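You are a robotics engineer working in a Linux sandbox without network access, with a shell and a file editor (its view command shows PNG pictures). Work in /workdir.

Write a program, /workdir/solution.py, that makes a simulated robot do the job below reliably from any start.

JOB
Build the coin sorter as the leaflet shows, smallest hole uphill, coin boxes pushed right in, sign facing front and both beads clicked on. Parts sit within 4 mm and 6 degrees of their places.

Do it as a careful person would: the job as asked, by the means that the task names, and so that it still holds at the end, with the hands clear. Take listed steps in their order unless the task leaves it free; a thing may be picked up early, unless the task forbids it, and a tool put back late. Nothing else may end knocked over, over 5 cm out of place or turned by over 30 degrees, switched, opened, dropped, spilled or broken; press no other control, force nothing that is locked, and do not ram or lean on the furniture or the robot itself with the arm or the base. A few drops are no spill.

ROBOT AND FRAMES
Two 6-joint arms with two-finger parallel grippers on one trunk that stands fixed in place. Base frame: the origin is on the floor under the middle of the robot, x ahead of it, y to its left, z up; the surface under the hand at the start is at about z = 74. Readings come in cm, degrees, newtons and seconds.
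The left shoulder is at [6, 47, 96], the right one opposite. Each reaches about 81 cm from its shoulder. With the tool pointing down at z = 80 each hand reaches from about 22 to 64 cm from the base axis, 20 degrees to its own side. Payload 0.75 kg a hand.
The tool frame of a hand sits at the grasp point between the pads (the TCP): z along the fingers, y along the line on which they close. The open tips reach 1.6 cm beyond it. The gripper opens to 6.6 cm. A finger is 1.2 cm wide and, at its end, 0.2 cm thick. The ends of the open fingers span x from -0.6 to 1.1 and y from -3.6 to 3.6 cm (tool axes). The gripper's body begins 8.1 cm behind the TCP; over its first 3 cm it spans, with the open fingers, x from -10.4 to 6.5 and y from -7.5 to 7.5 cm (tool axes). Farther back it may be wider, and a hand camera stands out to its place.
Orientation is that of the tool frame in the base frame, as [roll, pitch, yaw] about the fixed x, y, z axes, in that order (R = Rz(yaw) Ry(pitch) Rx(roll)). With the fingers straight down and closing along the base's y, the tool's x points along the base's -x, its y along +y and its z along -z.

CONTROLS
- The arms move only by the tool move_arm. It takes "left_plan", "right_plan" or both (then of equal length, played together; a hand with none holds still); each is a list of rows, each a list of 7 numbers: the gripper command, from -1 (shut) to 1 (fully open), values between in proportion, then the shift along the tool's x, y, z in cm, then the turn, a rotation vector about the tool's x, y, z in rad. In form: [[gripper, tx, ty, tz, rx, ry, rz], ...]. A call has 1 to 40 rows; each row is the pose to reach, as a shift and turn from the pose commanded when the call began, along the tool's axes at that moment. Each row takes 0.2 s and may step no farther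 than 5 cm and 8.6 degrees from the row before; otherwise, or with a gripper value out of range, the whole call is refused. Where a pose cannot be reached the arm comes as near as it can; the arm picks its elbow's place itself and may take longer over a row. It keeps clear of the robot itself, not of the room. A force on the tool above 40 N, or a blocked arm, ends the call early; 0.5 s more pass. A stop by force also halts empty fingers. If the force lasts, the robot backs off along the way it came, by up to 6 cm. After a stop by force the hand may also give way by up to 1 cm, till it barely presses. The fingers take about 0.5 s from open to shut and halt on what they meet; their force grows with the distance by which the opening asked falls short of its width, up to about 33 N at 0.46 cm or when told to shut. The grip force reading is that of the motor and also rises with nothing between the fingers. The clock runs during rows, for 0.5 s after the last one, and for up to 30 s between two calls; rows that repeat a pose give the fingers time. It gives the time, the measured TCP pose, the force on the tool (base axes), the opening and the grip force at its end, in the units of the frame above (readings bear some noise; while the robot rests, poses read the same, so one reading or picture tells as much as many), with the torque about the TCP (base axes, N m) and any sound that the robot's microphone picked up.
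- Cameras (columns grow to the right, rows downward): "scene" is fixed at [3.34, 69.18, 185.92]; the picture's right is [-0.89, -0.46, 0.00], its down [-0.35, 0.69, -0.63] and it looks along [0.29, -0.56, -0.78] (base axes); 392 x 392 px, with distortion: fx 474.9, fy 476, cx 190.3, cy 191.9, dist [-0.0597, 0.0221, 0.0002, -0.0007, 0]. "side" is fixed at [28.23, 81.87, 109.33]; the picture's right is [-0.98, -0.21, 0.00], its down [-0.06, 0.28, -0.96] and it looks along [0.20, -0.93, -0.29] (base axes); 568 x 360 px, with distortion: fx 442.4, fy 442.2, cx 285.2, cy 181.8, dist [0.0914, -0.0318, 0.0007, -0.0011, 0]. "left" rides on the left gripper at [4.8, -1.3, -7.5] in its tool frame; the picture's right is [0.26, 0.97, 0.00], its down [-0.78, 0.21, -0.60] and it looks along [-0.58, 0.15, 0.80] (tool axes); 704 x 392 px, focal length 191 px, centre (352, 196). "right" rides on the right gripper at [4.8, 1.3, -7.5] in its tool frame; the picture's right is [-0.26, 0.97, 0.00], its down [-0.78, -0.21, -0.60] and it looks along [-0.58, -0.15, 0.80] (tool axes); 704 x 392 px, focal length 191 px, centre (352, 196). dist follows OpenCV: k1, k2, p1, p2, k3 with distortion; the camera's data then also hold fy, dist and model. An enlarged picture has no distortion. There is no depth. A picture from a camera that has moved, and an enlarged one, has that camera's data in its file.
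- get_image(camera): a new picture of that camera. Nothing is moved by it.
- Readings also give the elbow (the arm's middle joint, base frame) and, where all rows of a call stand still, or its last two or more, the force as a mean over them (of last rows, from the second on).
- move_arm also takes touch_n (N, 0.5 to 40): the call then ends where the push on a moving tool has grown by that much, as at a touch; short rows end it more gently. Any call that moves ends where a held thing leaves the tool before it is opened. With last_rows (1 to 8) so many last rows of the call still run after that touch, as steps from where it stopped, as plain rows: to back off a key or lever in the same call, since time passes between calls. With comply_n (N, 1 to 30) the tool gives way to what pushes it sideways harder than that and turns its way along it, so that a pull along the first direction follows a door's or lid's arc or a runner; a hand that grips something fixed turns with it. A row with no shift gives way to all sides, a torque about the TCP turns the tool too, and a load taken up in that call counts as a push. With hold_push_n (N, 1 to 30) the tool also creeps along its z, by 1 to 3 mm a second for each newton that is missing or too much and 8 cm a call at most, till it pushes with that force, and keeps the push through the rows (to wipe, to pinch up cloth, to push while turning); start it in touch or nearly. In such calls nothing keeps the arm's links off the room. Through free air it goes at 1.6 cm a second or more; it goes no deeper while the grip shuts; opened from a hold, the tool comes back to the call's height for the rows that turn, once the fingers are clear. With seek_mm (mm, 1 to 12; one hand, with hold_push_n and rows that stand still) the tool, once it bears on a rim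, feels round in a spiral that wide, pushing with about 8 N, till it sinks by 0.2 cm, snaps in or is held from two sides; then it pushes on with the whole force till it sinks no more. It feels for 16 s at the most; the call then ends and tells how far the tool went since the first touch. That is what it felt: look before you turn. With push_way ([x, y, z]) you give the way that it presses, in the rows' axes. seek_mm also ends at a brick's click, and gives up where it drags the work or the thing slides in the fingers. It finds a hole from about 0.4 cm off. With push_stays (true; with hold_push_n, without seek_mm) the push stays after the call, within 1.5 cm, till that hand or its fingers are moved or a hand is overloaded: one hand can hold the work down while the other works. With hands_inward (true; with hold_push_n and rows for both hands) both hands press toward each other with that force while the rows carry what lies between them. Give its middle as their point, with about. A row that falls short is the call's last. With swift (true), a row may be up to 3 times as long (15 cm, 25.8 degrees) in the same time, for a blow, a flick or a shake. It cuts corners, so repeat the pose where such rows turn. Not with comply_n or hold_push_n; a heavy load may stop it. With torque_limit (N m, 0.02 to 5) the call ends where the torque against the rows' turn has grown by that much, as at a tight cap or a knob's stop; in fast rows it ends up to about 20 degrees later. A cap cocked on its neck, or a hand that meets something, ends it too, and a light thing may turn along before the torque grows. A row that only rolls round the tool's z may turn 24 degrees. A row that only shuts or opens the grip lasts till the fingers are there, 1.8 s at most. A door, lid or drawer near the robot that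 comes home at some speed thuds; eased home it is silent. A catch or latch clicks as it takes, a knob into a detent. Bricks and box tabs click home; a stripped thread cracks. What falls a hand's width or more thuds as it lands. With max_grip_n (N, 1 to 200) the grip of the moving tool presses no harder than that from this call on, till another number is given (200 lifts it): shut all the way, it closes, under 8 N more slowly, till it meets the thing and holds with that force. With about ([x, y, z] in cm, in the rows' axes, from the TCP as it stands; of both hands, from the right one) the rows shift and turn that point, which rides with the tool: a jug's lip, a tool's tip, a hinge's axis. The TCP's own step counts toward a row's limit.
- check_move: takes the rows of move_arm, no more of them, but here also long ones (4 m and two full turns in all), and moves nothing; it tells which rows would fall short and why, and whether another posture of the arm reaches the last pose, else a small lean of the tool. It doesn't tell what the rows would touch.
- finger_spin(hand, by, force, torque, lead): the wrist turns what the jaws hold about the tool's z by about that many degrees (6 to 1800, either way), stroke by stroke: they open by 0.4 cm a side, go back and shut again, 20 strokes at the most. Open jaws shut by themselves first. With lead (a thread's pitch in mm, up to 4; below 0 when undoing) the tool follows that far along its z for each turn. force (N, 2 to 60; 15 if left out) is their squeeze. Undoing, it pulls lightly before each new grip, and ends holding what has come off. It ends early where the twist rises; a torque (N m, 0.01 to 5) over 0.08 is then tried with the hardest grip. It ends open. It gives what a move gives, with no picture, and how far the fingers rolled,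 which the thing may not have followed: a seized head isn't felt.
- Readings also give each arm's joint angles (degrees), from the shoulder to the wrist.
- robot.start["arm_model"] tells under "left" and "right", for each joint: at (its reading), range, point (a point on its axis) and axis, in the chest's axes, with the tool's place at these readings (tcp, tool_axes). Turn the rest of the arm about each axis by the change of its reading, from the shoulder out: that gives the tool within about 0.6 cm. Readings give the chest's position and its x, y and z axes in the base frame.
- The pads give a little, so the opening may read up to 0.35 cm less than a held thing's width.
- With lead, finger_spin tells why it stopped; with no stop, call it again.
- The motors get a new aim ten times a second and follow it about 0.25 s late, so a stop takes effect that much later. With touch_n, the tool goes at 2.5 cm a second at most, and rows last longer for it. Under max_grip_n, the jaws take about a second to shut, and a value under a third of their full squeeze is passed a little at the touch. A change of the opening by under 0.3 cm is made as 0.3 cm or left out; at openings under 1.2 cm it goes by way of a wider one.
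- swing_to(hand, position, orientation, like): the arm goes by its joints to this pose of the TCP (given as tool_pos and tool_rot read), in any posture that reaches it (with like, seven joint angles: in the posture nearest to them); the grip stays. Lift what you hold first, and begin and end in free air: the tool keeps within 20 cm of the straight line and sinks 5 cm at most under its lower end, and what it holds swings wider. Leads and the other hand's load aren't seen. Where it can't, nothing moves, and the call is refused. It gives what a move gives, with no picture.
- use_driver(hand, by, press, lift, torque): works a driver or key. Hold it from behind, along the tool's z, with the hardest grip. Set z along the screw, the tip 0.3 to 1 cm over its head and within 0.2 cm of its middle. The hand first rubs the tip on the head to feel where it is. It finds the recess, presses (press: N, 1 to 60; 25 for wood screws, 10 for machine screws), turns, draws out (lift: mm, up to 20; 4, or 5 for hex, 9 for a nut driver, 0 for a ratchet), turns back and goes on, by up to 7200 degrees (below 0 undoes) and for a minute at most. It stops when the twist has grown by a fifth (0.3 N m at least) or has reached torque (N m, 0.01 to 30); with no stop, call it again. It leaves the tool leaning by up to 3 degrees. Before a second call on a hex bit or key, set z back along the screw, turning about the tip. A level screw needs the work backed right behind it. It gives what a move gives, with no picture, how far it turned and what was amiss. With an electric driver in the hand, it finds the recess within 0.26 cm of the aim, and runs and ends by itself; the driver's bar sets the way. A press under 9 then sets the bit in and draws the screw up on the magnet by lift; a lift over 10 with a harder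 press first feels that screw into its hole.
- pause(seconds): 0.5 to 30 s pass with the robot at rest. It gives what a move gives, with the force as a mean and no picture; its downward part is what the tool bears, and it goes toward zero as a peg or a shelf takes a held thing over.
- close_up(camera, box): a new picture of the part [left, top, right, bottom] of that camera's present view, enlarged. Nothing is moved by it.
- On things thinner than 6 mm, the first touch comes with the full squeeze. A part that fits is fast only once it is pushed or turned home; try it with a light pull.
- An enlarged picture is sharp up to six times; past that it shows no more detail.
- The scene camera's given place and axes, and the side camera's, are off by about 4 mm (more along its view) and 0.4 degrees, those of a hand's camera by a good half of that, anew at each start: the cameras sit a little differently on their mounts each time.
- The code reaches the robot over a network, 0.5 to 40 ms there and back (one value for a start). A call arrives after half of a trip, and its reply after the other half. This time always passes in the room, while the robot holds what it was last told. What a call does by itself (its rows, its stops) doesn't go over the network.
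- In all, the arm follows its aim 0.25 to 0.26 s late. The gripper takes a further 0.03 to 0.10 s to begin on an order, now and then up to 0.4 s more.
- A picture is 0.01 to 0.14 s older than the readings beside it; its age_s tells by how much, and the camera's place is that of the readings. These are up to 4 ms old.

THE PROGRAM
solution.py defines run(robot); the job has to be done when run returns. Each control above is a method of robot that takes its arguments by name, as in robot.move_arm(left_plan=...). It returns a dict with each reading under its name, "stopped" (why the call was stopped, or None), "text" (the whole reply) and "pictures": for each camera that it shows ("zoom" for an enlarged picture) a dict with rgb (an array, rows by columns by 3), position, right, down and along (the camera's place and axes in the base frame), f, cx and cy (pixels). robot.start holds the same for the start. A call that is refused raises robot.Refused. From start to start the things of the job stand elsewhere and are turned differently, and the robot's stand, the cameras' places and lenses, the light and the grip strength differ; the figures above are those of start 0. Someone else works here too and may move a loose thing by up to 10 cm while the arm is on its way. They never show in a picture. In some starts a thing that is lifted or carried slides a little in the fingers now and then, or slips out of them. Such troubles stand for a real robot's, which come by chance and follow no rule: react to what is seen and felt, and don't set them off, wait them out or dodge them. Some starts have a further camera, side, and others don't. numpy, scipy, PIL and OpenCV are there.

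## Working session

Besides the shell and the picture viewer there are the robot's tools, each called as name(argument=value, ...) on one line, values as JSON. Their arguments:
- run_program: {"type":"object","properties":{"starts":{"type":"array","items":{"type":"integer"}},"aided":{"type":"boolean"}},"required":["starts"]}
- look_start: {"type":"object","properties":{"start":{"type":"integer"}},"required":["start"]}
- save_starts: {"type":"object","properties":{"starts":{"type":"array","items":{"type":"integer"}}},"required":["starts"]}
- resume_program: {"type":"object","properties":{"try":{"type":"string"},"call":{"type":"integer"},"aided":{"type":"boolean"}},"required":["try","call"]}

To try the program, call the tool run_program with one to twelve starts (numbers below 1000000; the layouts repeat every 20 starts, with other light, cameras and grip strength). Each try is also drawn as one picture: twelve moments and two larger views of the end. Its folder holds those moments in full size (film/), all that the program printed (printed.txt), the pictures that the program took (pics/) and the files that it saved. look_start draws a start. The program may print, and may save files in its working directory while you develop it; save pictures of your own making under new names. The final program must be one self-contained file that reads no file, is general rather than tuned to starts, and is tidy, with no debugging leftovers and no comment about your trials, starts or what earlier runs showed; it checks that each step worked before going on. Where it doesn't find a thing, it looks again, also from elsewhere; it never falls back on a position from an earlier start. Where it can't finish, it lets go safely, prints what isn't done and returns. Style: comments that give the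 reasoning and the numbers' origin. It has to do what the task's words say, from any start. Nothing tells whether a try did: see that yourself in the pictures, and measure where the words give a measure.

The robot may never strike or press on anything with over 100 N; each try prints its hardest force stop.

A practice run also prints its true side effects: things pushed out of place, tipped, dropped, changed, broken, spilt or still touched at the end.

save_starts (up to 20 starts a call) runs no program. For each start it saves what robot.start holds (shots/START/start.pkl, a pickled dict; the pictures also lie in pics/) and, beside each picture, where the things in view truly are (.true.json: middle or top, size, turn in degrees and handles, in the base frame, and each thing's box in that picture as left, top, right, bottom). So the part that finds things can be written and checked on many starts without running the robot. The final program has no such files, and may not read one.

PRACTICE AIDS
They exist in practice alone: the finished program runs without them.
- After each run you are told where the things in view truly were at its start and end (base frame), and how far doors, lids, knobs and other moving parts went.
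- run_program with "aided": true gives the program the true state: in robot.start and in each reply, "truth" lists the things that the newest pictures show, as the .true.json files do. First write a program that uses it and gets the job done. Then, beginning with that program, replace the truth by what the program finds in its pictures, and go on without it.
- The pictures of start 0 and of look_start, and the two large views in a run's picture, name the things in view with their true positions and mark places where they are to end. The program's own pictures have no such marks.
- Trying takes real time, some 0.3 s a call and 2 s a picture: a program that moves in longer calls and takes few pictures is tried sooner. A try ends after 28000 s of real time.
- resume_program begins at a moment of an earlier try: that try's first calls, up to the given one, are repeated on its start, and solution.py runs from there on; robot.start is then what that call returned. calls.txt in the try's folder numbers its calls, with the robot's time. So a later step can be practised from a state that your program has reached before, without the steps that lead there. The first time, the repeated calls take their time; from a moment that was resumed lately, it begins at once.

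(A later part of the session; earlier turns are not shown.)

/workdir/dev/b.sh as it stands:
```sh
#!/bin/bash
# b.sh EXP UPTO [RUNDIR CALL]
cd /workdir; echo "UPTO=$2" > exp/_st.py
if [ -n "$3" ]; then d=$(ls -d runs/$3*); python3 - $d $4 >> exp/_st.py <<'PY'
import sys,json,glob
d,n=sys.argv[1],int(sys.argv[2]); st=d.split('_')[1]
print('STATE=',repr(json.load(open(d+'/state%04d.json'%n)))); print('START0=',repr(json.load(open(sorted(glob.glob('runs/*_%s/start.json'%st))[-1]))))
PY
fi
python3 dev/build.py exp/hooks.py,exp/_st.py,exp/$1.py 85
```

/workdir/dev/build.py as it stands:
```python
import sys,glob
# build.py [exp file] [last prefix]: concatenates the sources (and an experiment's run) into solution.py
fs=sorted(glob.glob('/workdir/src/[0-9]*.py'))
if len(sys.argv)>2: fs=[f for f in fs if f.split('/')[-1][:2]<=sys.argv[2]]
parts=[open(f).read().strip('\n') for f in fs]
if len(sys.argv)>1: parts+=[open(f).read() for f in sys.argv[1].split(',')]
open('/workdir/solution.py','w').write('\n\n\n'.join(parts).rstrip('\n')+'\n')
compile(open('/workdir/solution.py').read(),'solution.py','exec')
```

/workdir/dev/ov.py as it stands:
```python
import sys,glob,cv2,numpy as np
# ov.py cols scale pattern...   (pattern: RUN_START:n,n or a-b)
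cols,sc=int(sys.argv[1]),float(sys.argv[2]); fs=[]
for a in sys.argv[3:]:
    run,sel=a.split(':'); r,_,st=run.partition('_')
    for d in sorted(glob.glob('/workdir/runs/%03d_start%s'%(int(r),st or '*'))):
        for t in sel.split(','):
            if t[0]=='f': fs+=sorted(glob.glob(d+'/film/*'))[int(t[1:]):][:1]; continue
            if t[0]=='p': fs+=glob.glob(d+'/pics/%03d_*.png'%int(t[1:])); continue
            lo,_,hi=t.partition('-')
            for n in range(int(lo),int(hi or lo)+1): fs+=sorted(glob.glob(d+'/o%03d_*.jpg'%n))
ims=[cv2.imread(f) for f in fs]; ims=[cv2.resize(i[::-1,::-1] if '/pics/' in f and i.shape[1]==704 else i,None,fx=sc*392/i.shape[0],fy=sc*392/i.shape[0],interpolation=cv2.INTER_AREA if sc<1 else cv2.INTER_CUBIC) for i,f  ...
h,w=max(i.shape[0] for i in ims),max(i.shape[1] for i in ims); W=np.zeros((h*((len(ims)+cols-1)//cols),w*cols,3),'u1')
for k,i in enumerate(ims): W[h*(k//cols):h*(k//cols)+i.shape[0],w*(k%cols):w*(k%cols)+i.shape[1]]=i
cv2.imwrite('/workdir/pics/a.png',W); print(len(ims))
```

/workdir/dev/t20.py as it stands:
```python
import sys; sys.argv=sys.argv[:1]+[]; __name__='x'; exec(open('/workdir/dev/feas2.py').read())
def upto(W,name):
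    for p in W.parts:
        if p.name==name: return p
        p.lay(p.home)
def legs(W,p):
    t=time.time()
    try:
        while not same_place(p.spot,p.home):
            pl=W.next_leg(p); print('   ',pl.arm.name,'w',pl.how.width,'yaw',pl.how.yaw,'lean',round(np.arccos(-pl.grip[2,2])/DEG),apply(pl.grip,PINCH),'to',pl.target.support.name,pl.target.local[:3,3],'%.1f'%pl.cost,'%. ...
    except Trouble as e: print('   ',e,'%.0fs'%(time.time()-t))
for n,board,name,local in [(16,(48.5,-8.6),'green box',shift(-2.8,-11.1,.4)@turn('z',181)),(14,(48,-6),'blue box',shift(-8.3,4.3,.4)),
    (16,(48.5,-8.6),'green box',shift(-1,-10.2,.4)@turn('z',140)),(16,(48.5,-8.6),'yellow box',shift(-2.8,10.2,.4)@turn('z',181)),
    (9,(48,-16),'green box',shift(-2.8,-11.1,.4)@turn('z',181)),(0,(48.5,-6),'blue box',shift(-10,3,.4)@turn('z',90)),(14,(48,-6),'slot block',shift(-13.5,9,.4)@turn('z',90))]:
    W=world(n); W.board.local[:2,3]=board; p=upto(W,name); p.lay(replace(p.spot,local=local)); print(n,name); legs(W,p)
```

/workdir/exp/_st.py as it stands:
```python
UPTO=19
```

run_program(starts=[16,18,19,9,14,5])

```text
start 16: the program ran to its end; ended at 46 s after 37 calls; force stops 0; side effects: none; picture: runs/041_start16/film.png
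truly, at the start (base frame, cm): stop wall middle [48.0, -35.7, 77.7], turned -90.0 degrees; upright rib middle [66.0, 18.7, 81.0], turned -90.0 degrees; upright rib middle [66.0, 33.7, 80.5], turned -90.0 degrees; upright rib middle [66.0, 13.7, 80.1], turned -90.0 degrees; upright rib middle [66.0, 23.7, 79.6], turned -90.0 degrees; upright rib middle [66.0, 28.7, 79.6], turned -90.0 degrees; holed ramp middle [42.5, -35.7, 75.6], turned -90.0 degrees; side rail middle [63.4, -35.7, 80.0], turned -90.0 degrees; side rail middle [58.6, -35.7, 80.0], turned -90.0 degrees; coin slot block middle [43.2, 29.7, 75.6], turned 0.0 degrees; coin box middle [53.7, 20.3, 76.1], turned -90.0 degrees; coin box middle [53.7, 33.9, 76.1], turned -90.0 degrees; coin box middle [53.1, 12.6, 76.1], turned 91.0 degrees; coin box middle [53.7, 27.1, 76.1], turned -90.0 degrees; sign post middle [68.5, -30.7, 84.1], turned -90.0 degrees; sign post middle [68.5, -40.7, 84.1], turned -90.0 degrees
truly, at the end (base frame, cm): stop wall middle [48.0, -35.7, 77.7], turned -90.0 degrees; upright rib middle [66.0, 18.7, 81.0], turned -90.0 degrees; upright rib middle [66.0, 33.7, 80.5], turned -90.0 degrees; upright rib middle [66.0, 13.7, 80.1], turned -90.0 degrees; upright rib middle [66.0, 23.7, 79.6], turned -90.0 degrees; upright rib middle [66.0, 28.7, 79.6], turned -90.0 degrees; holed ramp middle [42.5, -35.7, 75.6], turned -90.0 degrees; side rail middle [63.4, -35.7, 80.0], turned -90.0 degrees; side rail middle [58.6, -35.7, 80.0], turned -90.0 degrees; coin slot block middle [43.2, 29.7, 75.6], turned 0.0 degrees; coin box middle [53.7, 20.3, 76.1], turned -90.0 degrees; coin box middle [53.7, 33.9, 76.1], turned -90.0 degrees; coin box middle [53.1, 12.6, 76.1], turned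 91.0 degrees; coin box middle [53.7, 27.1, 76.1], turned -90.0 degrees; sign post middle [68.5, -30.7, 84.1], turned -90.0 degrees; sign post middle [68.5, -40.7, 84.1], turned -90.0 degrees
stock greenb[ -2.43  -0.85  0.02  -0.08  0.25 -179.05] cpu 18

start 18: the program ran to its end; ended at 43 s after 36 calls; force stops 0; side effects: none; picture: runs/041_start18/film.png
truly, at the start (base frame, cm): stop wall middle [37.8, -40.1, 77.7], turned -94.0 degrees; upright rib middle [56.0, 13.7, 81.0], turned -90.0 degrees; upright rib middle [56.0, 28.7, 80.5], turned -90.0 degrees; upright rib middle [56.0, 8.7, 80.1], turned -90.0 degrees; upright rib middle [56.0, 18.7, 79.6], turned -90.0 degrees; upright rib middle [56.0, 23.7, 79.6], turned -90.0 degrees; holed ramp middle [32.3, -39.7, 75.6], turned -94.0 degrees; side rail middle [53.1, -41.2, 80.0], turned -94.0 degrees; side rail middle [48.3, -40.9, 80.0], turned -94.0 degrees; coin slot block middle [33.2, 24.7, 75.6], turned 0.0 degrees; coin box middle [43.7, 15.3, 76.1], turned -90.0 degrees; coin box middle [43.7, 28.9, 76.1], turned -90.0 degrees; coin box middle [43.7, 8.5, 76.1], turned -90.0 degrees; coin box middle [43.7, 22.1, 76.1], turned -90.0 degrees; sign post middle [58.6, -36.6, 84.1], turned -94.0 degrees; sign post middle [57.9, -46.6, 84.1], turned -94.0 degrees
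truly, at the end (base frame, cm): stop wall middle [37.8, -40.1, 77.7], turned -94.0 degrees; upright rib middle [56.0, 13.7, 81.0], turned -90.0 degrees; upright rib middle [56.0, 28.7, 80.5], turned -90.0 degrees; upright rib middle [56.0, 8.7, 80.1], turned -90.0 degrees; upright rib middle [56.0, 18.7, 79.6], turned -90.0 degrees; upright rib middle [56.0, 23.7, 79.6], turned -90.0 degrees; holed ramp middle [32.3, -39.7, 75.6], turned -94.0 degrees; side rail middle [53.1, -41.2, 80.0], turned -94.0 degrees; side rail middle [48.3, -40.9, 80.0], turned -94.0 degrees; coin slot block middle [33.2, 24.7, 75.6], turned 0.0 degrees; coin box middle [43.7, 15.3, 76.1], turned -90.0 degrees; coin box middle [43.7, 28.9, 76.1], turned -90.0 degrees; coin box middle [43.7, 8.5, 76.1], turned -90.0 degrees; coin box middle [43.7, 22.1, 76.1], turned -90.0 degrees; sign post middle [58.6, -36.6, 84.1], turned -94.0 degrees; sign post middle [57.9, -46.6, 84.1], turned -94.0 degrees
stock cpu 7

start 19: the program ran to its end; ended at 41 s after 35 calls; force stops 0; side effects: none; picture: runs/041_start19/film.png
truly, at the start (base frame, cm): stop wall middle [48.0, -35.7, 77.7], turned -90.0 degrees; upright rib middle [66.0, 18.7, 81.0], turned -90.0 degrees; upright rib middle [66.0, 33.7, 80.5], turned -90.0 degrees; upright rib middle [66.0, 13.7, 80.1], turned -90.0 degrees; upright rib middle [66.0, 23.7, 79.6], turned -90.0 degrees; upright rib middle [66.0, 28.7, 79.6], turned -90.0 degrees; holed ramp middle [42.5, -35.7, 75.6], turned -90.0 degrees; side rail middle [63.4, -35.7, 80.0], turned -90.0 degrees; side rail middle [58.6, -35.7, 80.0], turned -90.0 degrees; coin slot block middle [43.2, 29.7, 75.6], turned 0.0 degrees; coin box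 middle [53.7, 20.3, 76.1], turned -90.0 degrees; coin box middle [53.7, 33.9, 76.1], turned -90.0 degrees; coin box middle [53.7, 13.5, 76.1], turned -90.0 degrees; coin box middle [53.7, 27.1, 76.1], turned -90.0 degrees; sign post middle [68.5, -30.7, 84.1], turned -90.0 degrees; sign post middle [68.5, -40.7, 84.1], turned -90.0 degrees
truly, at the end (base frame, cm): stop wall middle [48.0, -35.7, 77.7], turned -90.0 degrees; upright rib middle [66.0, 18.7, 81.0], turned -90.0 degrees; upright rib middle [66.0, 33.7, 80.5], turned -90.0 degrees; upright rib middle [66.0, 13.7, 80.1], turned -90.0 degrees; upright rib middle [66.0, 23.7, 79.6], turned -90.0 degrees; upright rib middle [66.0, 28.7, 79.6], turned -90.0 degrees; holed ramp middle [42.5, -35.7, 75.6], turned -90.0 degrees; side rail middle [63.4, -35.7, 80.0], turned -90.0 degrees; side rail middle [58.6, -35.7, 80.0], turned -90.0 degrees; coin slot block middle [43.2, 29.7, 75.6], turned 0.0 degrees; coin box middle [53.7, 20.3, 76.1], turned -90.0 degrees; coin box middle [53.7, 33.9, 76.1], turned -90.0 degrees; coin box middle [53.7, 13.5, 76.1], turned -90.0 degrees; coin box middle [53.7, 27.1, 76.1], turned -90.0 degrees; sign post middle [68.5, -30.7, 84.1], turned -90.0 degrees; sign post middle [68.5, -40.7, 84.1], turned -90.0 degrees
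stock cpu 7

start 9: the program ran to its end; ended at 61 s after 47 calls; force stops 0; side effects: none; picture: runs/041_start9/film.png
truly, at the start (base frame, cm): stop wall middle [33.0, -45.7, 77.7], turned -90.0 degrees; upright rib middle [50.9, 8.9, 81.0], turned -88.0 degrees; upright rib middle [50.5, 23.9, 80.5], turned -88.0 degrees; upright rib middle [51.1, 3.9, 80.1], turned -88.0 degrees; upright rib middle [50.8, 13.9, 79.6], turned -88.0 degrees; upright rib middle [50.6, 18.9, 79.6], turned -88.0 degrees; holed ramp middle [27.5, -45.7, 75.6], turned -90.0 degrees; side rail middle [48.4, -45.7, 80.0], turned -90.0 degrees; side rail middle [43.6, -45.7, 80.0], turned -90.0 degrees; coin slot block middle [27.8, 19.1, 75.6], turned 2.0 degrees; coin box middle [38.6, 10.1, 76.1], turned -88.0 degrees; coin box middle [38.2, 23.7, 76.1], turned -88.0 degrees; coin box middle [38.8, 3.3, 76.1], turned -88.0 degrees; coin box middle [38.4, 16.9, 76.1], turned -88.0 degrees; sign post middle [53.5, -40.7, 84.1], turned -90.0 degrees; sign post middle [53.5, -50.7, 84.1], turned -90.0 degrees
truly, at the end (base frame, cm): stop wall middle [33.0, -45.7, 77.7], turned -90.0 degrees; upright rib middle [50.9, 8.9, 81.0], turned -88.0 degrees; upright rib middle [50.5, 23.9, 80.5], turned -88.0 degrees; upright rib middle [51.1, 3.9, 80.1], turned -88.0 degrees; upright rib middle [50.8, 13.9, 79.6], turned -88.0 degrees; upright rib middle [50.6, 18.9, 79.6], turned -88.0 degrees; holed ramp middle [27.5, -45.7, 75.6], turned -90.0 degrees; side rail middle [48.4, -45.7, 80.0], turned -90.0 degrees; side rail middle [43.6, -45.7, 80.0], turned -90.0 degrees; coin slot block middle [27.8, 19.1, 75.6], turned 2.0 degrees; coin box middle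 [38.6, 10.1, 76.1], turned -88.0 degrees; coin box middle [38.2, 23.7, 76.1], turned -88.0 degrees; coin box middle [38.8, 3.3, 76.1], turned -88.0 degrees; coin box middle [38.4, 16.9, 76.1], turned -88.0 degrees; sign post middle [53.5, -40.7, 84.1], turned -90.0 degrees; sign post middle [53.5, -50.7, 84.1], turned -90.0 degrees
stock cpu 11

start 14: the program ran to its end; ended at 62 s after 47 calls; force stops 0; side effects: none; picture: runs/041_start14/film.png
truly, at the start (base frame, cm): stop wall middle [32.5, -37.2, 77.7], turned -91.0 degrees; upright rib middle [51.0, 18.7, 81.0], turned -90.0 degrees; upright rib middle [51.0, 33.7, 80.5], turned -90.0 degrees; upright rib middle [51.0, 13.7, 80.1], turned -90.0 degrees; upright rib middle [51.0, 23.7, 79.6], turned -90.0 degrees; upright rib middle [51.0, 28.7, 79.6], turned -90.0 degrees; holed ramp middle [27.0, -37.1, 75.6], turned -91.0 degrees; side rail middle [47.9, -37.5, 80.0], turned -91.0 degrees; side rail middle [43.1, -37.4, 80.0], turned -91.0 degrees; coin slot block middle [28.2, 29.7, 75.6], turned 0.0 degrees; coin box middle [38.7, 20.3, 76.1], turned -90.0 degrees; coin box middle [38.7, 33.9, 76.1], turned -90.0 degrees; coin box middle [38.7, 13.5, 76.1], turned -90.0 degrees; coin box middle [38.7, 27.1, 76.1], turned -90.0 degrees; sign post middle [53.1, -32.6, 84.1], turned -91.0 degrees; sign post middle [52.9, -42.5, 84.1], turned -91.0 degrees
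truly, at the end (base frame, cm): stop wall middle [32.5, -37.2, 77.7], turned -91.0 degrees; upright rib middle [51.0, 18.7, 81.0], turned -90.0 degrees; upright rib middle [51.0, 33.7, 80.5], turned -90.0 degrees; upright rib middle [51.0, 13.7, 80.1], turned -90.0 degrees; upright rib middle [51.0, 23.7, 79.6], turned -90.0 degrees; upright rib middle [51.0, 28.7, 79.6], turned -90.0 degrees; holed ramp middle [27.0, -37.1, 75.6], turned -91.0 degrees; side rail middle [47.9, -37.5, 80.0], turned -91.0 degrees; side rail middle [43.1, -37.4, 80.0], turned -91.0 degrees; coin slot block middle [28.2, 29.7, 75.6], turned 0.0 degrees; coin box middle [38.7, 20.3, 76.1], turned -90.0 degrees; coin box middle [38.7, 33.9, 76.1], turned -90.0 degrees; coin box middle [38.7, 13.5, 76.1], turned -90.0 degrees; coin box middle [38.7, 27.1, 76.1], turned -90.0 degrees; sign post middle [53.1, -32.6, 84.1], turned -91.0 degrees; sign post middle [52.9, -42.5, 84.1], turned -91.0 degrees
stock cpu 12

start 5: the program ran to its end; ended at 58 s after 47 calls; force stops 0; side effects: none; picture: runs/041_start5/film.png
truly, at the start (base frame, cm): stop wall middle [33.2, -42.7, 77.7], turned -87.0 degrees; upright rib middle [51.0, 13.7, 81.0], turned -90.0 degrees; upright rib middle [51.0, 28.7, 80.5], turned -90.0 degrees; upright rib middle [51.0, 8.7, 80.1], turned -90.0 degrees; upright rib middle [51.0, 18.7, 79.6], turned -90.0 degrees; upright rib middle [51.0, 23.7, 79.6], turned -90.0 degrees; holed ramp middle [27.7, -43.0, 75.6], turned -87.0 degrees; side rail middle [48.6, -41.9, 80.0], turned -87.0 degrees; side rail middle [43.8, -42.1, 80.0], turned -87.0 degrees; coin slot block middle [28.2, 24.7, 75.6], turned 0.0 degrees; coin box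 middle [38.7, 15.3, 76.1], turned -90.0 degrees; coin box middle [38.7, 28.9, 76.1], turned -90.0 degrees; coin box middle [38.7, 8.5, 76.1], turned -90.0 degrees; coin box middle [38.7, 22.1, 76.1], turned -90.0 degrees; sign post middle [53.4, -36.6, 84.1], turned -87.0 degrees; sign post middle [53.9, -46.6, 84.1], turned -87.0 degrees
truly, at the end (base frame, cm): stop wall middle [33.2, -42.7, 77.7], turned -87.0 degrees; upright rib middle [51.0, 13.7, 81.0], turned -90.0 degrees; upright rib middle [51.0, 28.7, 80.5], turned -90.0 degrees; upright rib middle [51.0, 8.7, 80.1], turned -90.0 degrees; upright rib middle [51.0, 18.7, 79.6], turned -90.0 degrees; upright rib middle [51.0, 23.7, 79.6], turned -90.0 degrees; holed ramp middle [27.7, -43.0, 75.6], turned -87.0 degrees; side rail middle [48.6, -41.9, 80.0], turned -87.0 degrees; side rail middle [43.8, -42.1, 80.0], turned -87.0 degrees; coin slot block middle [28.2, 24.7, 75.6], turned 0.0 degrees; coin box middle [38.7, 15.3, 76.1], turned -90.0 degrees; coin box middle [38.7, 28.9, 76.1], turned -90.0 degrees; coin box middle [38.7, 8.5, 76.1], turned -90.0 degrees; coin box middle [38.7, 22.1, 76.1], turned -90.0 degrees; sign post middle [53.4, -36.6, 84.1], turned -87.0 degrees; sign post middle [53.9, -46.6, 84.1], turned -87.0 degrees
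stock cpu 10
```

```bash
cd /workdir; for s in 16 18 19 9 14 5; do echo == $s; grep -E "mark|stock |find green" runs/041_start$s/log.txt | sed -E 's/ +#[0-9]+ //; s/(left|right) ha?\[.*\] //' | cut -c1-60 | tr '\n' ';' | sed 's/    mark/ M/g' | cut -c1-1500; echo; done
```

```text
== 16
stock ramp 0.83/1230 ramp 0.97/587;   mark ramp 0.92 125;stock sign 0.92/1295 sign 0.99/210;stock slot block 0.68/947 slot block 0.80/266;   mark slot block 0.8 266;stock green box 0.62/1247 green box 0.10/267;stock blue box 0.65/1633 blue box 0.86/198;   mark blue box 0.8 53;stock yellow box 0.74/1292 yellow box 0.81/260;   mark yellow box 0.78 59;stock red box 0.64/1608 red box 0.89/252;   mark red box 0.86 50;stock right bead 0.49/454 right bead 0.93/55;   mark right bead 0.93 55;stock left bead 0.58/780 left bead 0.96/55;   mark left bead 0.96 55;stock green box 0.64/1287 green box 0.13/277;find green box 0 0.91/149 green b[-0.01 6.82 0.01 0.1 -0.05 ;find green box 30 0.37/120 green b[ -2.67 -10.04  0.01 -0.  ;find green box 60 0.64/114 green b[16.57 -2.43 -0.01 -0.02 0;find green box 90 0.31/91 green b[-14.  -0.91  0.   0.02  0.;find green box 120 0.47/30 green b[ -1.12 -21.06  0.  -0.01 ;find green box 150 0.86/178 green b[ 8.36 -18.18  0.05  0.1 ;   mark green box 0.89 15;   mark green box 0.92 13;   mark green box 0.9 14;find green box 180 0.84/204 green b[ 0.63 0.85 0.02 -0.16 -0;   mark green box 0.92 13;   mark green box 0.92 13;find green box 210 0.46/85 green b[ -1.67 11.44  0.  -0.03  ;find green box 240 0.71/94 green b[-19.02  2.05 -0.   0.03 -;find green box 270 0.31/111 green b[11.97 0.86 0.01 -0.01 -0;find green box 300 0.43/41 green b[ 0.99 21.19 0.  -0.  0.  ;find green box 330 0.88/229 green b[-10.33 18.1  0.03 -0.05 ;stock greenb[ -2.43  -0.85  0.02  -0.

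== 18
stock ramp 0.84/1355 ramp 0.99/79;   mark ramp 0.94 8;stock sign 0.85/1319 sign 0.99/345;stock ramp 0.85/1349 ramp 0.97/577;   mark ramp 0.95 124;stock slot block 0.73/925 slot block 0.84/208;   mark slot block 0.84 208;stock green box 0.81/1197 green box 0.80/315;   mark green box 0.75 57;stock blue box 0.80/1513 blue box 0.84/219;   mark blue box 0.79 44;stock yellow box 0.80/1297 yellow box 0.80/290;   mark yellow box 0.78 54;stock red box 0.79/1476 red box 0.83/281;   mark red box 0.75 58;stock right bead 0.69/253 right bead 0.95/75;   mark right bead 0.95 75;stock left bead 0.81/322 left bead 0.95/65;   mark left bead 0.95 65;stock cpu 7;

== 19
stock ramp 0.86/1284 ramp 0.96/602;   mark ramp 0.92 129;stock sign 0.93/1119 sign 0.99/158;stock slot block 0.67/978 slot block 0.80/263;   mark slot block 0.8 264;stock green box 0.74/1267 green box 0.80/285;   mark green box 0.79 59;stock blue box 0.72/1712 blue box 0.87/257;   mark blue box 0.81 55;stock yellow box 0.72/1316 yellow box 0.78/249;   mark yellow box 0.84 57;stock red box 0.75/1677 red box 0.74/257;   mark red box 0.82 54;stock right bead 0.51/426 right bead 0.90/55;   mark right bead 0.9 55;stock left bead 0.58/753 left bead 0.97/54;   mark left bead 0.97 54;stock cpu 7;

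== 9
stock ramp 0.83/1357 ramp 1.00/8;stock sign 0.87/1313 sign 0.99/321;stock ramp 0.85/1243 ramp 0.97/561;   mark ramp 0.93 117;stock slot block 0.76/1771 slot bl[0. 0. 0. 0. 0. 0.];stock green box 0.79/1427 green box 0.78/386;   mark green box 0.72 77;stock blue box 0.78/1852 blue box 0.84/401;   mark blue box 0.75 61;stock yellow box 0.78/1434 yellow box 0.86/315;   mark yellow box 0.89 39;stock red box 0.78/1738 red box 0.80/433;   mark red box 0.73 79;stock right bead 0.63/371 right b[0. 0. 0. 0. 0. 0.];stock left bead 0.66/790 left be[0. 0. 0. 0. 0. 0.];stock slot block 0.80/1004 slot block 0.93/246;   mark slot block 0.93 247;stock right bead 0.66/509 right bead 0.96/56;   mark right bead 0.96 56;stock left bead 0.75/775 left bead 0.96/56;   mark left bead 0.96 56;stock cpu 11;

== 14
stock ramp 0.81/982 ramp[0. 0. 0. 0. 0. 0.];stock sign 0.83/1364 sign 0.97/347;stock ramp 0.80/1346 ramp 0.96/582;   mark ramp 0.9 126;stock slot block 0.70/1318 slot bl[0. 0. 0. 0. 0. 0.];stock green box 0.73/1359 green box 0.83/379;   mark green box 0.68 71;stock blue box 0.77/1894 blue box 0.84/379;   mark blue box 0.73 72;stock yellow box 0.72/1364 yellow box 0.84/432;   mark yellow box 0.79 78;stock red box 0.75/1723 red box 0.85/262;   mark red box 0.81 66;stock right bead 0.63/590 right b[0. 0. 0. 0. 0. 0.];stock left bead 0.70/1003 left be[0. 0. 0. 0. 0. 0.];stock slot block 0.80/899 slot block 0.93/250;   mark slot block 0.93 250;stock right bead 0.71/520 right bead 0.97/56;   mark right bead 0.97 56;stock left bead 0.76/760 left bead 0.97/54;   mark left bead 0.97 54;stock cpu 12;

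== 5
stock ramp 0.85/1249 ramp[0. 0. 0. 0. 0. 0.];stock sign 0.86/1336 sign 0.98/347;stock ramp 0.85/1317 ramp 0.97/583;   mark ramp 0.94 122;stock slot block 0.76/1416 slot bl[0. 0. 0. 0. 0. 0.];stock green box 0.80/1284 green box 0.79/386;   mark green box 0.69 70;stock blue box 0.80/1712 blue box 0.85/278;   mark blue box 0.71 61;stock yellow box 0.81/1322 yellow box 0.87/378;   mark yellow box 0.77 69;stock red box 0.80/1688 red box 0.81/340;   mark red box 0.71 65;stock right bead 0.64/445 right b[0. 0. 0. 0. 0. 0.];stock left bead 0.66/853 left be[0. 0. 0. 0. 0. 0.];stock slot block 0.83/952 slot block 0.93/254;   mark slot block 0.93 254;stock right bead 0.70/476 right bead 0.97/58;   mark right bead 0.97 58;stock left bead 0.76/752 left bead 0.98/56;   mark left bead 0.98 56;stock cpu 10;
```

```bash
cd /workdir; dev/b.sh e5 19
```

```text
(no output)
```

run_program(starts=[16,14,18,19])

```text
start 16: the program ran to its end; ended at 3127 s after 1850 calls; force stops 0; side effects: none; picture: runs/042_start16/film.png
truly, at the start (base frame, cm): stop wall middle [48.0, -35.7, 77.7], turned -90.0 degrees; upright rib middle [66.0, 18.7, 81.0], turned -90.0 degrees; upright rib middle [66.0, 33.7, 80.5], turned -90.0 degrees; upright rib middle [66.0, 13.7, 80.1], turned -90.0 degrees; upright rib middle [66.0, 23.7, 79.6], turned -90.0 degrees; upright rib middle [66.0, 28.7, 79.6], turned -90.0 degrees; holed ramp middle [42.5, -35.7, 75.6], turned -90.0 degrees; side rail middle [63.4, -35.7, 80.0], turned -90.0 degrees; side rail middle [58.6, -35.7, 80.0], turned -90.0 degrees; coin slot block middle [43.2, 29.7, 75.6], turned 0.0 degrees; coin box middle [53.7, 20.3, 76.1], turned -90.0 degrees; coin box middle [53.7, 33.9, 76.1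], turned -90.0 degrees; coin box middle [53.1, 12.6, 76.1], turned 91.0 degrees; coin box middle [53.7, 27.1, 76.1], turned -90.0 degrees; sign post middle [68.5, -30.7, 84.1], turned -90.0 degrees; sign post middle [68.5, -40.7, 84.1], turned -90.0 degrees
truly, at the end (base frame, cm): stop wall middle [53.4, -6.5, 77.5], turned -91.0 degrees; upright rib middle [48.6, 4.0, 80.8], turned -91.0 degrees; upright rib middle [48.5, -1.2, 80.3], turned -91.0 degrees; upright rib middle [48.4, -6.3, 79.9], turned -91.0 degrees; upright rib middle [48.2, -11.5, 79.4], turned -91.0 degrees; upright rib middle [48.1, -16.8, 79.4], turned -91.0 degrees; holed ramp middle [48.4, -4.6, 85.2], turned -91.0 degrees; side rail middle [45.4, -5.5, 84.9], turned -91.0 degrees; side rail middle [51.2, -5.6, 84.9], turned -91.0 degrees; coin slot block middle [48.5, 4.3, 90.0], turned 89.0 degrees; coin box middle [47.8, 1.5, 77.4], turned -91.0 degrees; coin box middle [47.7, -3.6, 77.4], turned -91.0 degrees; coin box middle [47.6, -8.8, 77.4], turned -91.0 degrees; coin box middle [47.5, -14.1, 77.4], turned -91.0 degrees; sign post middle [55.0, -14.0, 85.4], turned -46.0 degrees; sign post middle [55.4, 1.0, 85.4], turned -77.0 degrees
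Mishap: the board is not where it was.
Mishap: the sign does not go in.
Mishap: the left bead does not go right in.
Mishap: the left arm cannot reach.
Mishap: the left arm cannot reach.
Mishap: the left arm cannot reach.
Mishap: the left arm cannot reach.
Mishap: the left arm cannot reach.
TROUBLE the left bead could not be brought to its place
Not done: left bead.

start 14: the program ran to its end; ended at 2919 s after 1673 calls; force stops 0; side effects: none; picture: runs/042_start14/film.png
truly, at the start (base frame, cm): stop wall middle [32.5, -37.2, 77.7], turned -91.0 degrees; upright rib middle [51.0, 18.7, 81.0], turned -90.0 degrees; upright rib middle [51.0, 33.7, 80.5], turned -90.0 degrees; upright rib middle [51.0, 13.7, 80.1], turned -90.0 degrees; upright rib middle [51.0, 23.7, 79.6], turned -90.0 degrees; upright rib middle [51.0, 28.7, 79.6], turned -90.0 degrees; holed ramp middle [27.0, -37.1, 75.6], turned -91.0 degrees; side rail middle [47.9, -37.5, 80.0], turned -91.0 degrees; side rail middle [43.1, -37.4, 80.0], turned -91.0 degrees; coin slot block middle [28.2, 29.7, 75.6], turned 0.0 degrees; coin box middle [38.7, 20.3, 76.1], turned -90.0 degrees; coin box middle [38.7, 33.9, 76.1], turned -90.0 degrees; coin box middle [38.7, 13.5, 76.1], turned -90.0 degrees; coin box middle [38.7, 27.1, 76.1], turned -90.0 degrees; sign post middle [53.1, -32.6, 84.1], turned -91.0 degrees; sign post middle [52.9, -42.5, 84.1], turned -91.0 degrees
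truly, at the end (base frame, cm): stop wall middle [51.8, -5.7, 77.5], turned -89.0 degrees; upright rib middle [46.5, 4.6, 80.8], turned -90.0 degrees; upright rib middle [46.6, -0.6, 80.3], turned -88.0 degrees; upright rib middle [46.7, -5.8, 79.9], turned -89.0 degrees; upright rib middle [46.8, -11.0, 79.4], turned -89.0 degrees; upright rib middle [46.9, -16.2, 79.4], turned -89.0 degrees; holed ramp middle [46.7, -4.3, 85.2], turned -89.0 degrees; side rail middle [43.8, -5.0, 84.9], turned -89.0 degrees; side rail middle [49.6, -4.9, 84.9], turned -89.0 degrees; coin slot block middle [46.6, 4.7, 90.0], turned -90.0 degrees; coin box middle [45.9, 2.0, 77.4], turned -89.0 degrees; coin box middle [46.0, -3.3, 77.4], turned -89.0 degrees; coin box middle [46.0, -8.5, 77.4], turned -89.0 degrees; coin box middle [46.2, -13.7, 77.4], turned -89.0 degrees; sign post middle [53.8, -13.2, 85.4], turned -134.0 degrees; sign post middle [53.5, 1.9, 85.4], turned -98.0 degrees
Mishap: the board is not where it was.
Mishap: the right post does not go in.
Mishap: the board is not where it was.
Mishap: the board is not where it was.
The coin sorter is built.

start 18: the program ran to its end; ended at 2240 s after 1237 calls; force stops 0; side effects: none; picture: runs/042_start18/film.png
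truly, at the start (base frame, cm): stop wall middle [37.8, -40.1, 77.7], turned -94.0 degrees; upright rib middle [56.0, 13.7, 81.0], turned -90.0 degrees; upright rib middle [56.0, 28.7, 80.5], turned -90.0 degrees; upright rib middle [56.0, 8.7, 80.1], turned -90.0 degrees; upright rib middle [56.0, 18.7, 79.6], turned -90.0 degrees; upright rib middle [56.0, 23.7, 79.6], turned -90.0 degrees; holed ramp middle [32.3, -39.7, 75.6], turned -94.0 degrees; side rail middle [53.1, -41.2, 80.0], turned -94.0 degrees; side rail middle [48.3, -40.9, 80.0], turned -94.0 degrees; coin slot block middle [33.2, 24.7, 75.6], turned 0.0 degrees; coin box middle [43.7, 15.3, 76.1], turned -90.0 degrees; coin box middle [43.7, 28.9, 76.1], turned -90.0 degrees; coin box middle [43.7, 8.5, 76.1], turned -90.0 degrees; coin box middle [43.7, 22.1, 76.1], turned -90.0 degrees; sign post middle [58.6, -36.6, 84.1], turned -94.0 degrees; sign post middle [57.9, -46.6, 84.1], turned -94.0 degrees
truly, at the end (base frame, cm): stop wall middle [53.5, -11.0, 77.5], turned -90.0 degrees; upright rib middle [48.5, -0.6, 80.8], turned -90.0 degrees; upright rib middle [48.5, -5.8, 80.3], turned -90.0 degrees; upright rib middle [48.5, -11.0, 79.9], turned -90.0 degrees; upright rib middle [48.5, -16.2, 79.4], turned -90.0 degrees; upright rib middle [48.4, -21.5, 79.4], turned -90.0 degrees; holed ramp middle [48.6, -9.5, 85.2], turned -90.0 degrees; side rail middle [45.6, -10.2, 84.9], turned -90.0 degrees; side rail middle [51.4, -10.2, 84.9], turned -90.0 degrees; coin slot block middle [48.5, -0.5, 90.0], turned 90.0 degrees; coin box middle [47.9, -3.3, 77.4], turned -90.0 degrees; coin box middle [47.8, -8.3, 77.4], turned -90.0 degrees; coin box middle [47.8, -13.6, 77.4], turned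 -90.0 degrees; coin box middle [47.7, -18.8, 77.4], turned -90.0 degrees; sign post middle [55.4, -18.5, 85.4], turned -135.0 degrees; sign post middle [55.4, -3.5, 85.4], turned -105.0 degrees
The coin sorter is built.

start 19: the program ran to its end; ended at 2128 s after 1253 calls; force stops 0; side effects: none; picture: runs/042_start19/film.png
truly, at the start (base frame, cm): stop wall middle [48.0, -35.7, 77.7], turned -90.0 degrees; upright rib middle [66.0, 18.7, 81.0], turned -90.0 degrees; upright rib middle [66.0, 33.7, 80.5], turned -90.0 degrees; upright rib middle [66.0, 13.7, 80.1], turned -90.0 degrees; upright rib middle [66.0, 23.7, 79.6], turned -90.0 degrees; upright rib middle [66.0, 28.7, 79.6], turned -90.0 degrees; holed ramp middle [42.5, -35.7, 75.6], turned -90.0 degrees; side rail middle [63.4, -35.7, 80.0], turned -90.0 degrees; side rail middle [58.6, -35.7, 80.0], turned -90.0 degrees; coin slot block middle [43.2, 29.7, 75.6], turned 0.0 degrees; coin box middle [53.7, 20.3, 76.1], turned -90.0 degrees; coin box middle [53.7, 33.9, 76.1], turned -90.0 degrees; coin box middle [53.7, 13.5, 76.1], turned -90.0 degrees; coin box middle [53.7, 27.1, 76.1], turned -90.0 degrees; sign post middle [68.5, -30.7, 84.1], turned -90.0 degrees; sign post middle [68.5, -40.7, 84.1], turned -90.0 degrees
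truly, at the end (base frame, cm): stop wall middle [53.6, -6.4, 77.5], turned -89.0 degrees; upright rib middle [48.3, 3.6, 80.8], turned -88.0 degrees; upright rib middle [48.5, -1.6, 80.4], turned -88.0 degrees; upright rib middle [48.6, -6.8, 79.9], turned -88.0 degrees; upright rib middle [48.8, -12.0, 79.5], turned -88.0 degrees; upright rib middle [48.9, -17.3, 79.4], turned -88.0 degrees; holed ramp middle [48.6, -5.7, 85.1], turned -88.0 degrees; side rail middle [45.7, -6.3, 85.0], turned -88.0 degrees; side rail middle [51.5, -6.1, 85.0], turned -89.0 degrees; coin slot block middle [48.4, 3.5, 90.0], turned -88.0 degrees; coin box middle [47.8, 1.2, 77.4], turned -89.0 degrees; coin box middle [47.9, -4.1, 77.4], turned -88.0 degrees; coin box middle [48.0, -9.3, 77.4], turned -88.0 degrees; coin box middle [48.1, -14.5, 77.4], turned -88.0 degrees; sign post middle [68.2, -30.1, 84.2], turned -91.0 degrees; sign post middle [79.3, -46.9, 74.7], turned 145.0 degrees
Mishap: the board did not follow the hand.
Mishap: the left post does not go in.
Mishap: the left post does not go in.
Mishap: the right arm cannot reach.
Mishap: the right arm cannot reach.
Mishap: the right arm cannot reach.
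Mishap: the right arm cannot reach.
TROUBLE the left post could not be brought to its place
Not done: left post, right post, sign, right bead, left bead.
```

```bash
cd /workdir; n=$(grep -n "== left post" runs/042_start19/log.txt | head -1 | cut -d: -f1); sed -n "$n,\$p" runs/042_start19/log.txt | grep -v "bearing 0\|search" | cut -c1-170 | head -150
```

```text
== left post right lean 45 [ 0.   0.  15.5] to [6.9 7.5 0. ]
  #372 locate left post 0.86/356 right h[ 0.1 -0.08 -0.03 -0.2 -0.28 0.05] left po[-0.01 -0.  -0.01 0.18 -0.49 -0. ] left post 0.95/138
  #374 locate left post 0.85/351 right h[ 0.04 -0.02 -0.02 -0.05 -0.1  0.06] left po[-0.  0.  -0.01 0.08 -0.15 0.03] left post 0.94/151
pinch miss [0.03 0.06 0.03]
opening 0.66
stations [array([-5.17, 22.38, 19.13]), array([-31.09,   1.51,  27.61])]
  #378 work left post 0.79/3189 right h[ 0.01 -0.12 0.02 -0.28 -0.09 -0.08] pads[-0.01 -0.01 -0.02 -0.11 0.28 0.04] left post 0.87/358
  #381 work left post 0.81/3268 right h[-0.  0.14 0.16 0.3  0.04 0.47] pads[ 0.04 0.01 0.  0.16 -0.11 0.08] left post 0.88/338
settled [ 0.04  0.01 -0.15]
 in 2.9 [0.31 0.4  0.57]
  #385 work left post 0.81/3261 right h[ 0.02 -0.03 -0.07 0.09 -0.03 0.02] pads[-0.03 0.  0.11 -0.06 0.06 0.09] left post 0.84/370
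settled [ 0.01 -0.05 -0.12]
 in 2.9 [0.17 0.13 0.54]
  #388 work left post 0.82/3334 right h[ 0.04 -0.1 -0.21 0.46 0.78 0.39] pads[ 0.  -0.01 0.16 0.28 -0.88 0.12] left post 0.88/398
settled [ 0.02 -0.02 -0.03]
 in 2.9 [0.48 0.36 0.54]
  #392 work left post 0.81/3287 right h[-0.01 -0.03 -0.06 -0.12 0.07 -0.09] pads[-0.03 0.01 0.08 -0.1  0.08 -0.06] left post 0.84/370
settled [ 0.02 -0.05  0.17]
 in 2.9 [-0.04  0.21  0.52]
  #395 work left post 0.82/3399 right h[ 0.02 0.11 -0.13 0.52 0.22 -0.31] pads[-0.05 -0.01 0.11 0.22 -0.08 0.12] left post 0.89/411
settled [-0.01 -0.01  0.  ]
 in 2.9 [0.15 0.41 0.53]
  #398 work left post 0.82/3262 right h[-0.  -0.19 -0.05 -0.05 0.1  0.03] pads[ 0.  -0.01 -0.  0.06 0.46 -0.13] left post 0.84/376
settled [0.04 0.03 0.02]
 in 2.9 [ 0.2  -0.02  0.57]
  #402 work left post 0.82/3420 right h[ 0.03 -0.01 -0.05 0.36 0.23 -0.01] pads[-0.08 -0.02 0.  0.22 0.14 0.2 ] left post 0.88/371
settled [ 0.04 -0.03 -0.  ]
 in 2.9 [0.36 0.43 0.59]
  #405 work left post 0.81/3310 right h[ 0.03 -0.08 0.15 -0.67 -0.09 -0.2 ] pads[ 0.01 -0.01 -0.07 0.06 1.03 -0.12] left post 0.80/370
settled [-0.05  0.05 -0.04]
 in 2.9 [0.06 0.15 0.48]
  #409 work left post 0.83/3205 right h[-0.04 0.06 0.  0.14 -0.02 -0.5 ] pads[-0.06 -0.01 -0.  0.31 0.52 0.07] left post 0.91/357
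settled [-0.06 -0.01 -0.14]
 in 2.9 [0.42 0.21 0.6 ]
  #413 work left post 0.81/3269 right h[-0.01 -0.05 -0.02 -0.26 0.28 -0.06] pads[-0.02 -0.03 0.05 0.18 -0.4 -0.09] left post 0.83/373
settled [ 0.   -0.04  0.07]
 in 2.9 [0.02 0.41 0.47]
Mishap: the left post does not go in.
  #414 find board 0.76/462 board[-0.17 0.02 0.  0.  -0.  -0.93] left ha[ 0.08 0.01 0.17 0.55 -0.2 -0.38]
stations [array([-5.17, 22.38, 19.13]), array([-31.09,   1.51,  27.61])]
  #418 work left post 0.83/3205 right h[-0.03 0.09 0.04 0.38 -0.23 -0.35] pads[-0.04 0.  0.01 0.2  0.51 0.02] left post 0.90/396
  #422 work left post 0.82/3293 right h[ 0.01 -0.03 -0.07 0.15 0.  -0. ] pads[-0.08 -0.01 0.03 0.26 0.11 0.09] left post 0.84/348
settled [0.14 0.04 0.25]
 in 2.9 [0.37 0.35 0.99]
  #425 work left post 0.81/3262 right h[-0.01 0.08 -0.07 0.15 0.09 -0.24] pads[ 0.01 -0.01 0.03 -0.07 -0.62 -0.41] left post 0.79/342
settled [ 0.05 -0.05  0.18]
 in 2.9 [0.27 0.29 0.92]
  #428 work left post 0.82/3271 right h[ 0.02 -0.12 0.05 -0.12 -0.07 0.28] pads[ 0.1 -0.01 0.11 -0.07 -0.31 0.11] left post 0.81/331
settled [-0.05  0.03 -0.04]
 in 2.9 [0.51 0.49 0.68]
  #431 work left post 0.84/3314 right h[ 0.02 0.16 0.11 -0.15 -0.29 -0.06] pads[ 0.1  0.  0.01 -0.21 0.63 0.12] left post 0.87/341
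settled [ 0.04 -0.05 -0.19]
 in 2.9 [0.26 0.27 0.5 ]
  #435 work left post 0.85/3289 right h[ 0.01 -0.04 -0.04 0.06 0.08 -0.03] pads[-0.02 -0.  0.06 0.18 0.09 0.25] left post 0.86/356
settled [-0.05 -0.04 -0.05]
 in 2.9 [0.39 0.5  0.53]
  #439 work left post 0.85/3269 right h[ 0.01 -0.01 0.06 -0.29 -0.12 0.09] pads[ 0.  0.02 -0.01 -0.06 0.06 0.01] left post 0.88/336
settled [ 0.03 -0.   -0.01]
 in 2.9 [0.32 0.31 0.44]
  #443 work left post 0.84/3218 right h[ 0.01 -0.03 -0.06 0.17 0.13 0.05] pads[-0.05 0.  0.08 0.13 0.01 0.08] left post 0.83/351
settled [-0.04  0.04 -0.14]
 in 2.9 [0.34 0.35 0.58]
  #447 work left post 0.85/3328 right h[-0.02 0.  -0.02 -0.08 -0.08 -0.15] pads[-0.04 -0.  0.05 0.19 0.28 0.12] left post 0.89/359
settled [0.03 0.02 0.03]
 in 2.9 [ 0.08 -0.1   0.77]
  #451 work left post 0.84/3221 right h[ 0.01 -0.07 -0.11 -0.15 0.47 -0.03] pads[-0.15 0.03 0.12 -0.21 -0.29 0.12] left post 0.85/319
settled [ 0.1  -1.51 -0.37]
 in 2.9 [ 0.26 -2.12 -0.92]
 in 1.93 [ 0.11 -1.8  -0.11]
 in 0.97 [ 0.2  -1.66  1.02]
  #454 work left post 0.84/3554 right h[ 0.1 -0.02 -0.08 1.31 0.31 0.15] pads[-0.13 -0.01 0.21 0.11 -0.02 0.04] left post 0.89/301
  #458 work left post 0.86/3180 right h[-0.02 -0.04 0.  -0.13 -0.08 0.03] pads[-0.01 -0.02 0.01 -0.03 0.13 0.01] left post 0.91/425
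settled [-0.49  1.5  -0.77]
 in 2.9 [0.06 1.16 0.07]
 in 1.93 [0.26 1.09 1.09]
  #462 work left post 0.84/3192 right h[-0.03 0.01 0.14 -0.93 0.04 -0.21] pads[ 0.02 -0.01 -0.05 0.01 0.1  0.01] left post 0.85/321
Mishap: the left post does not go in.
  #463 find board 0.74/441 board[-0.04 0.09 0.  -0.  0.  -1.25] left ha[-0.01 -0.  -0.01 -0.41 0.16 0.14]
Mishap: the right arm cannot reach.
  #464 find board 0.74/449 board[-0.03 0.02 0.  -0.  -0.  -0.03] left ha[-0.  0.  -0.  0.01 0.11 -0. ]
Mishap: the right arm cannot reach.
  #465 find board 0.73/455 board[-0.02 0.01 0.  0.  0.  -0. ] left ha[ 0.01 -0.  0.02 0.02 -0.  -0.01]
Mishap: the right arm cannot reach.
  #466 find board 0.73/458 board[ 0.08 -0.01 -0.  -0.  0.  0.01] left ha[-0.01 -0.  -0.03 -0.09 -0.03 0.05]
Mishap: the right arm cannot reach.
TROUBLE the left post could not be brought to its place
Not done: left post, right post, sign, right bead, left bead.
```

```bash
cd /workdir; python3 dev/ov.py 3 0.9 42_19:381,395,451
```

```text
15
```

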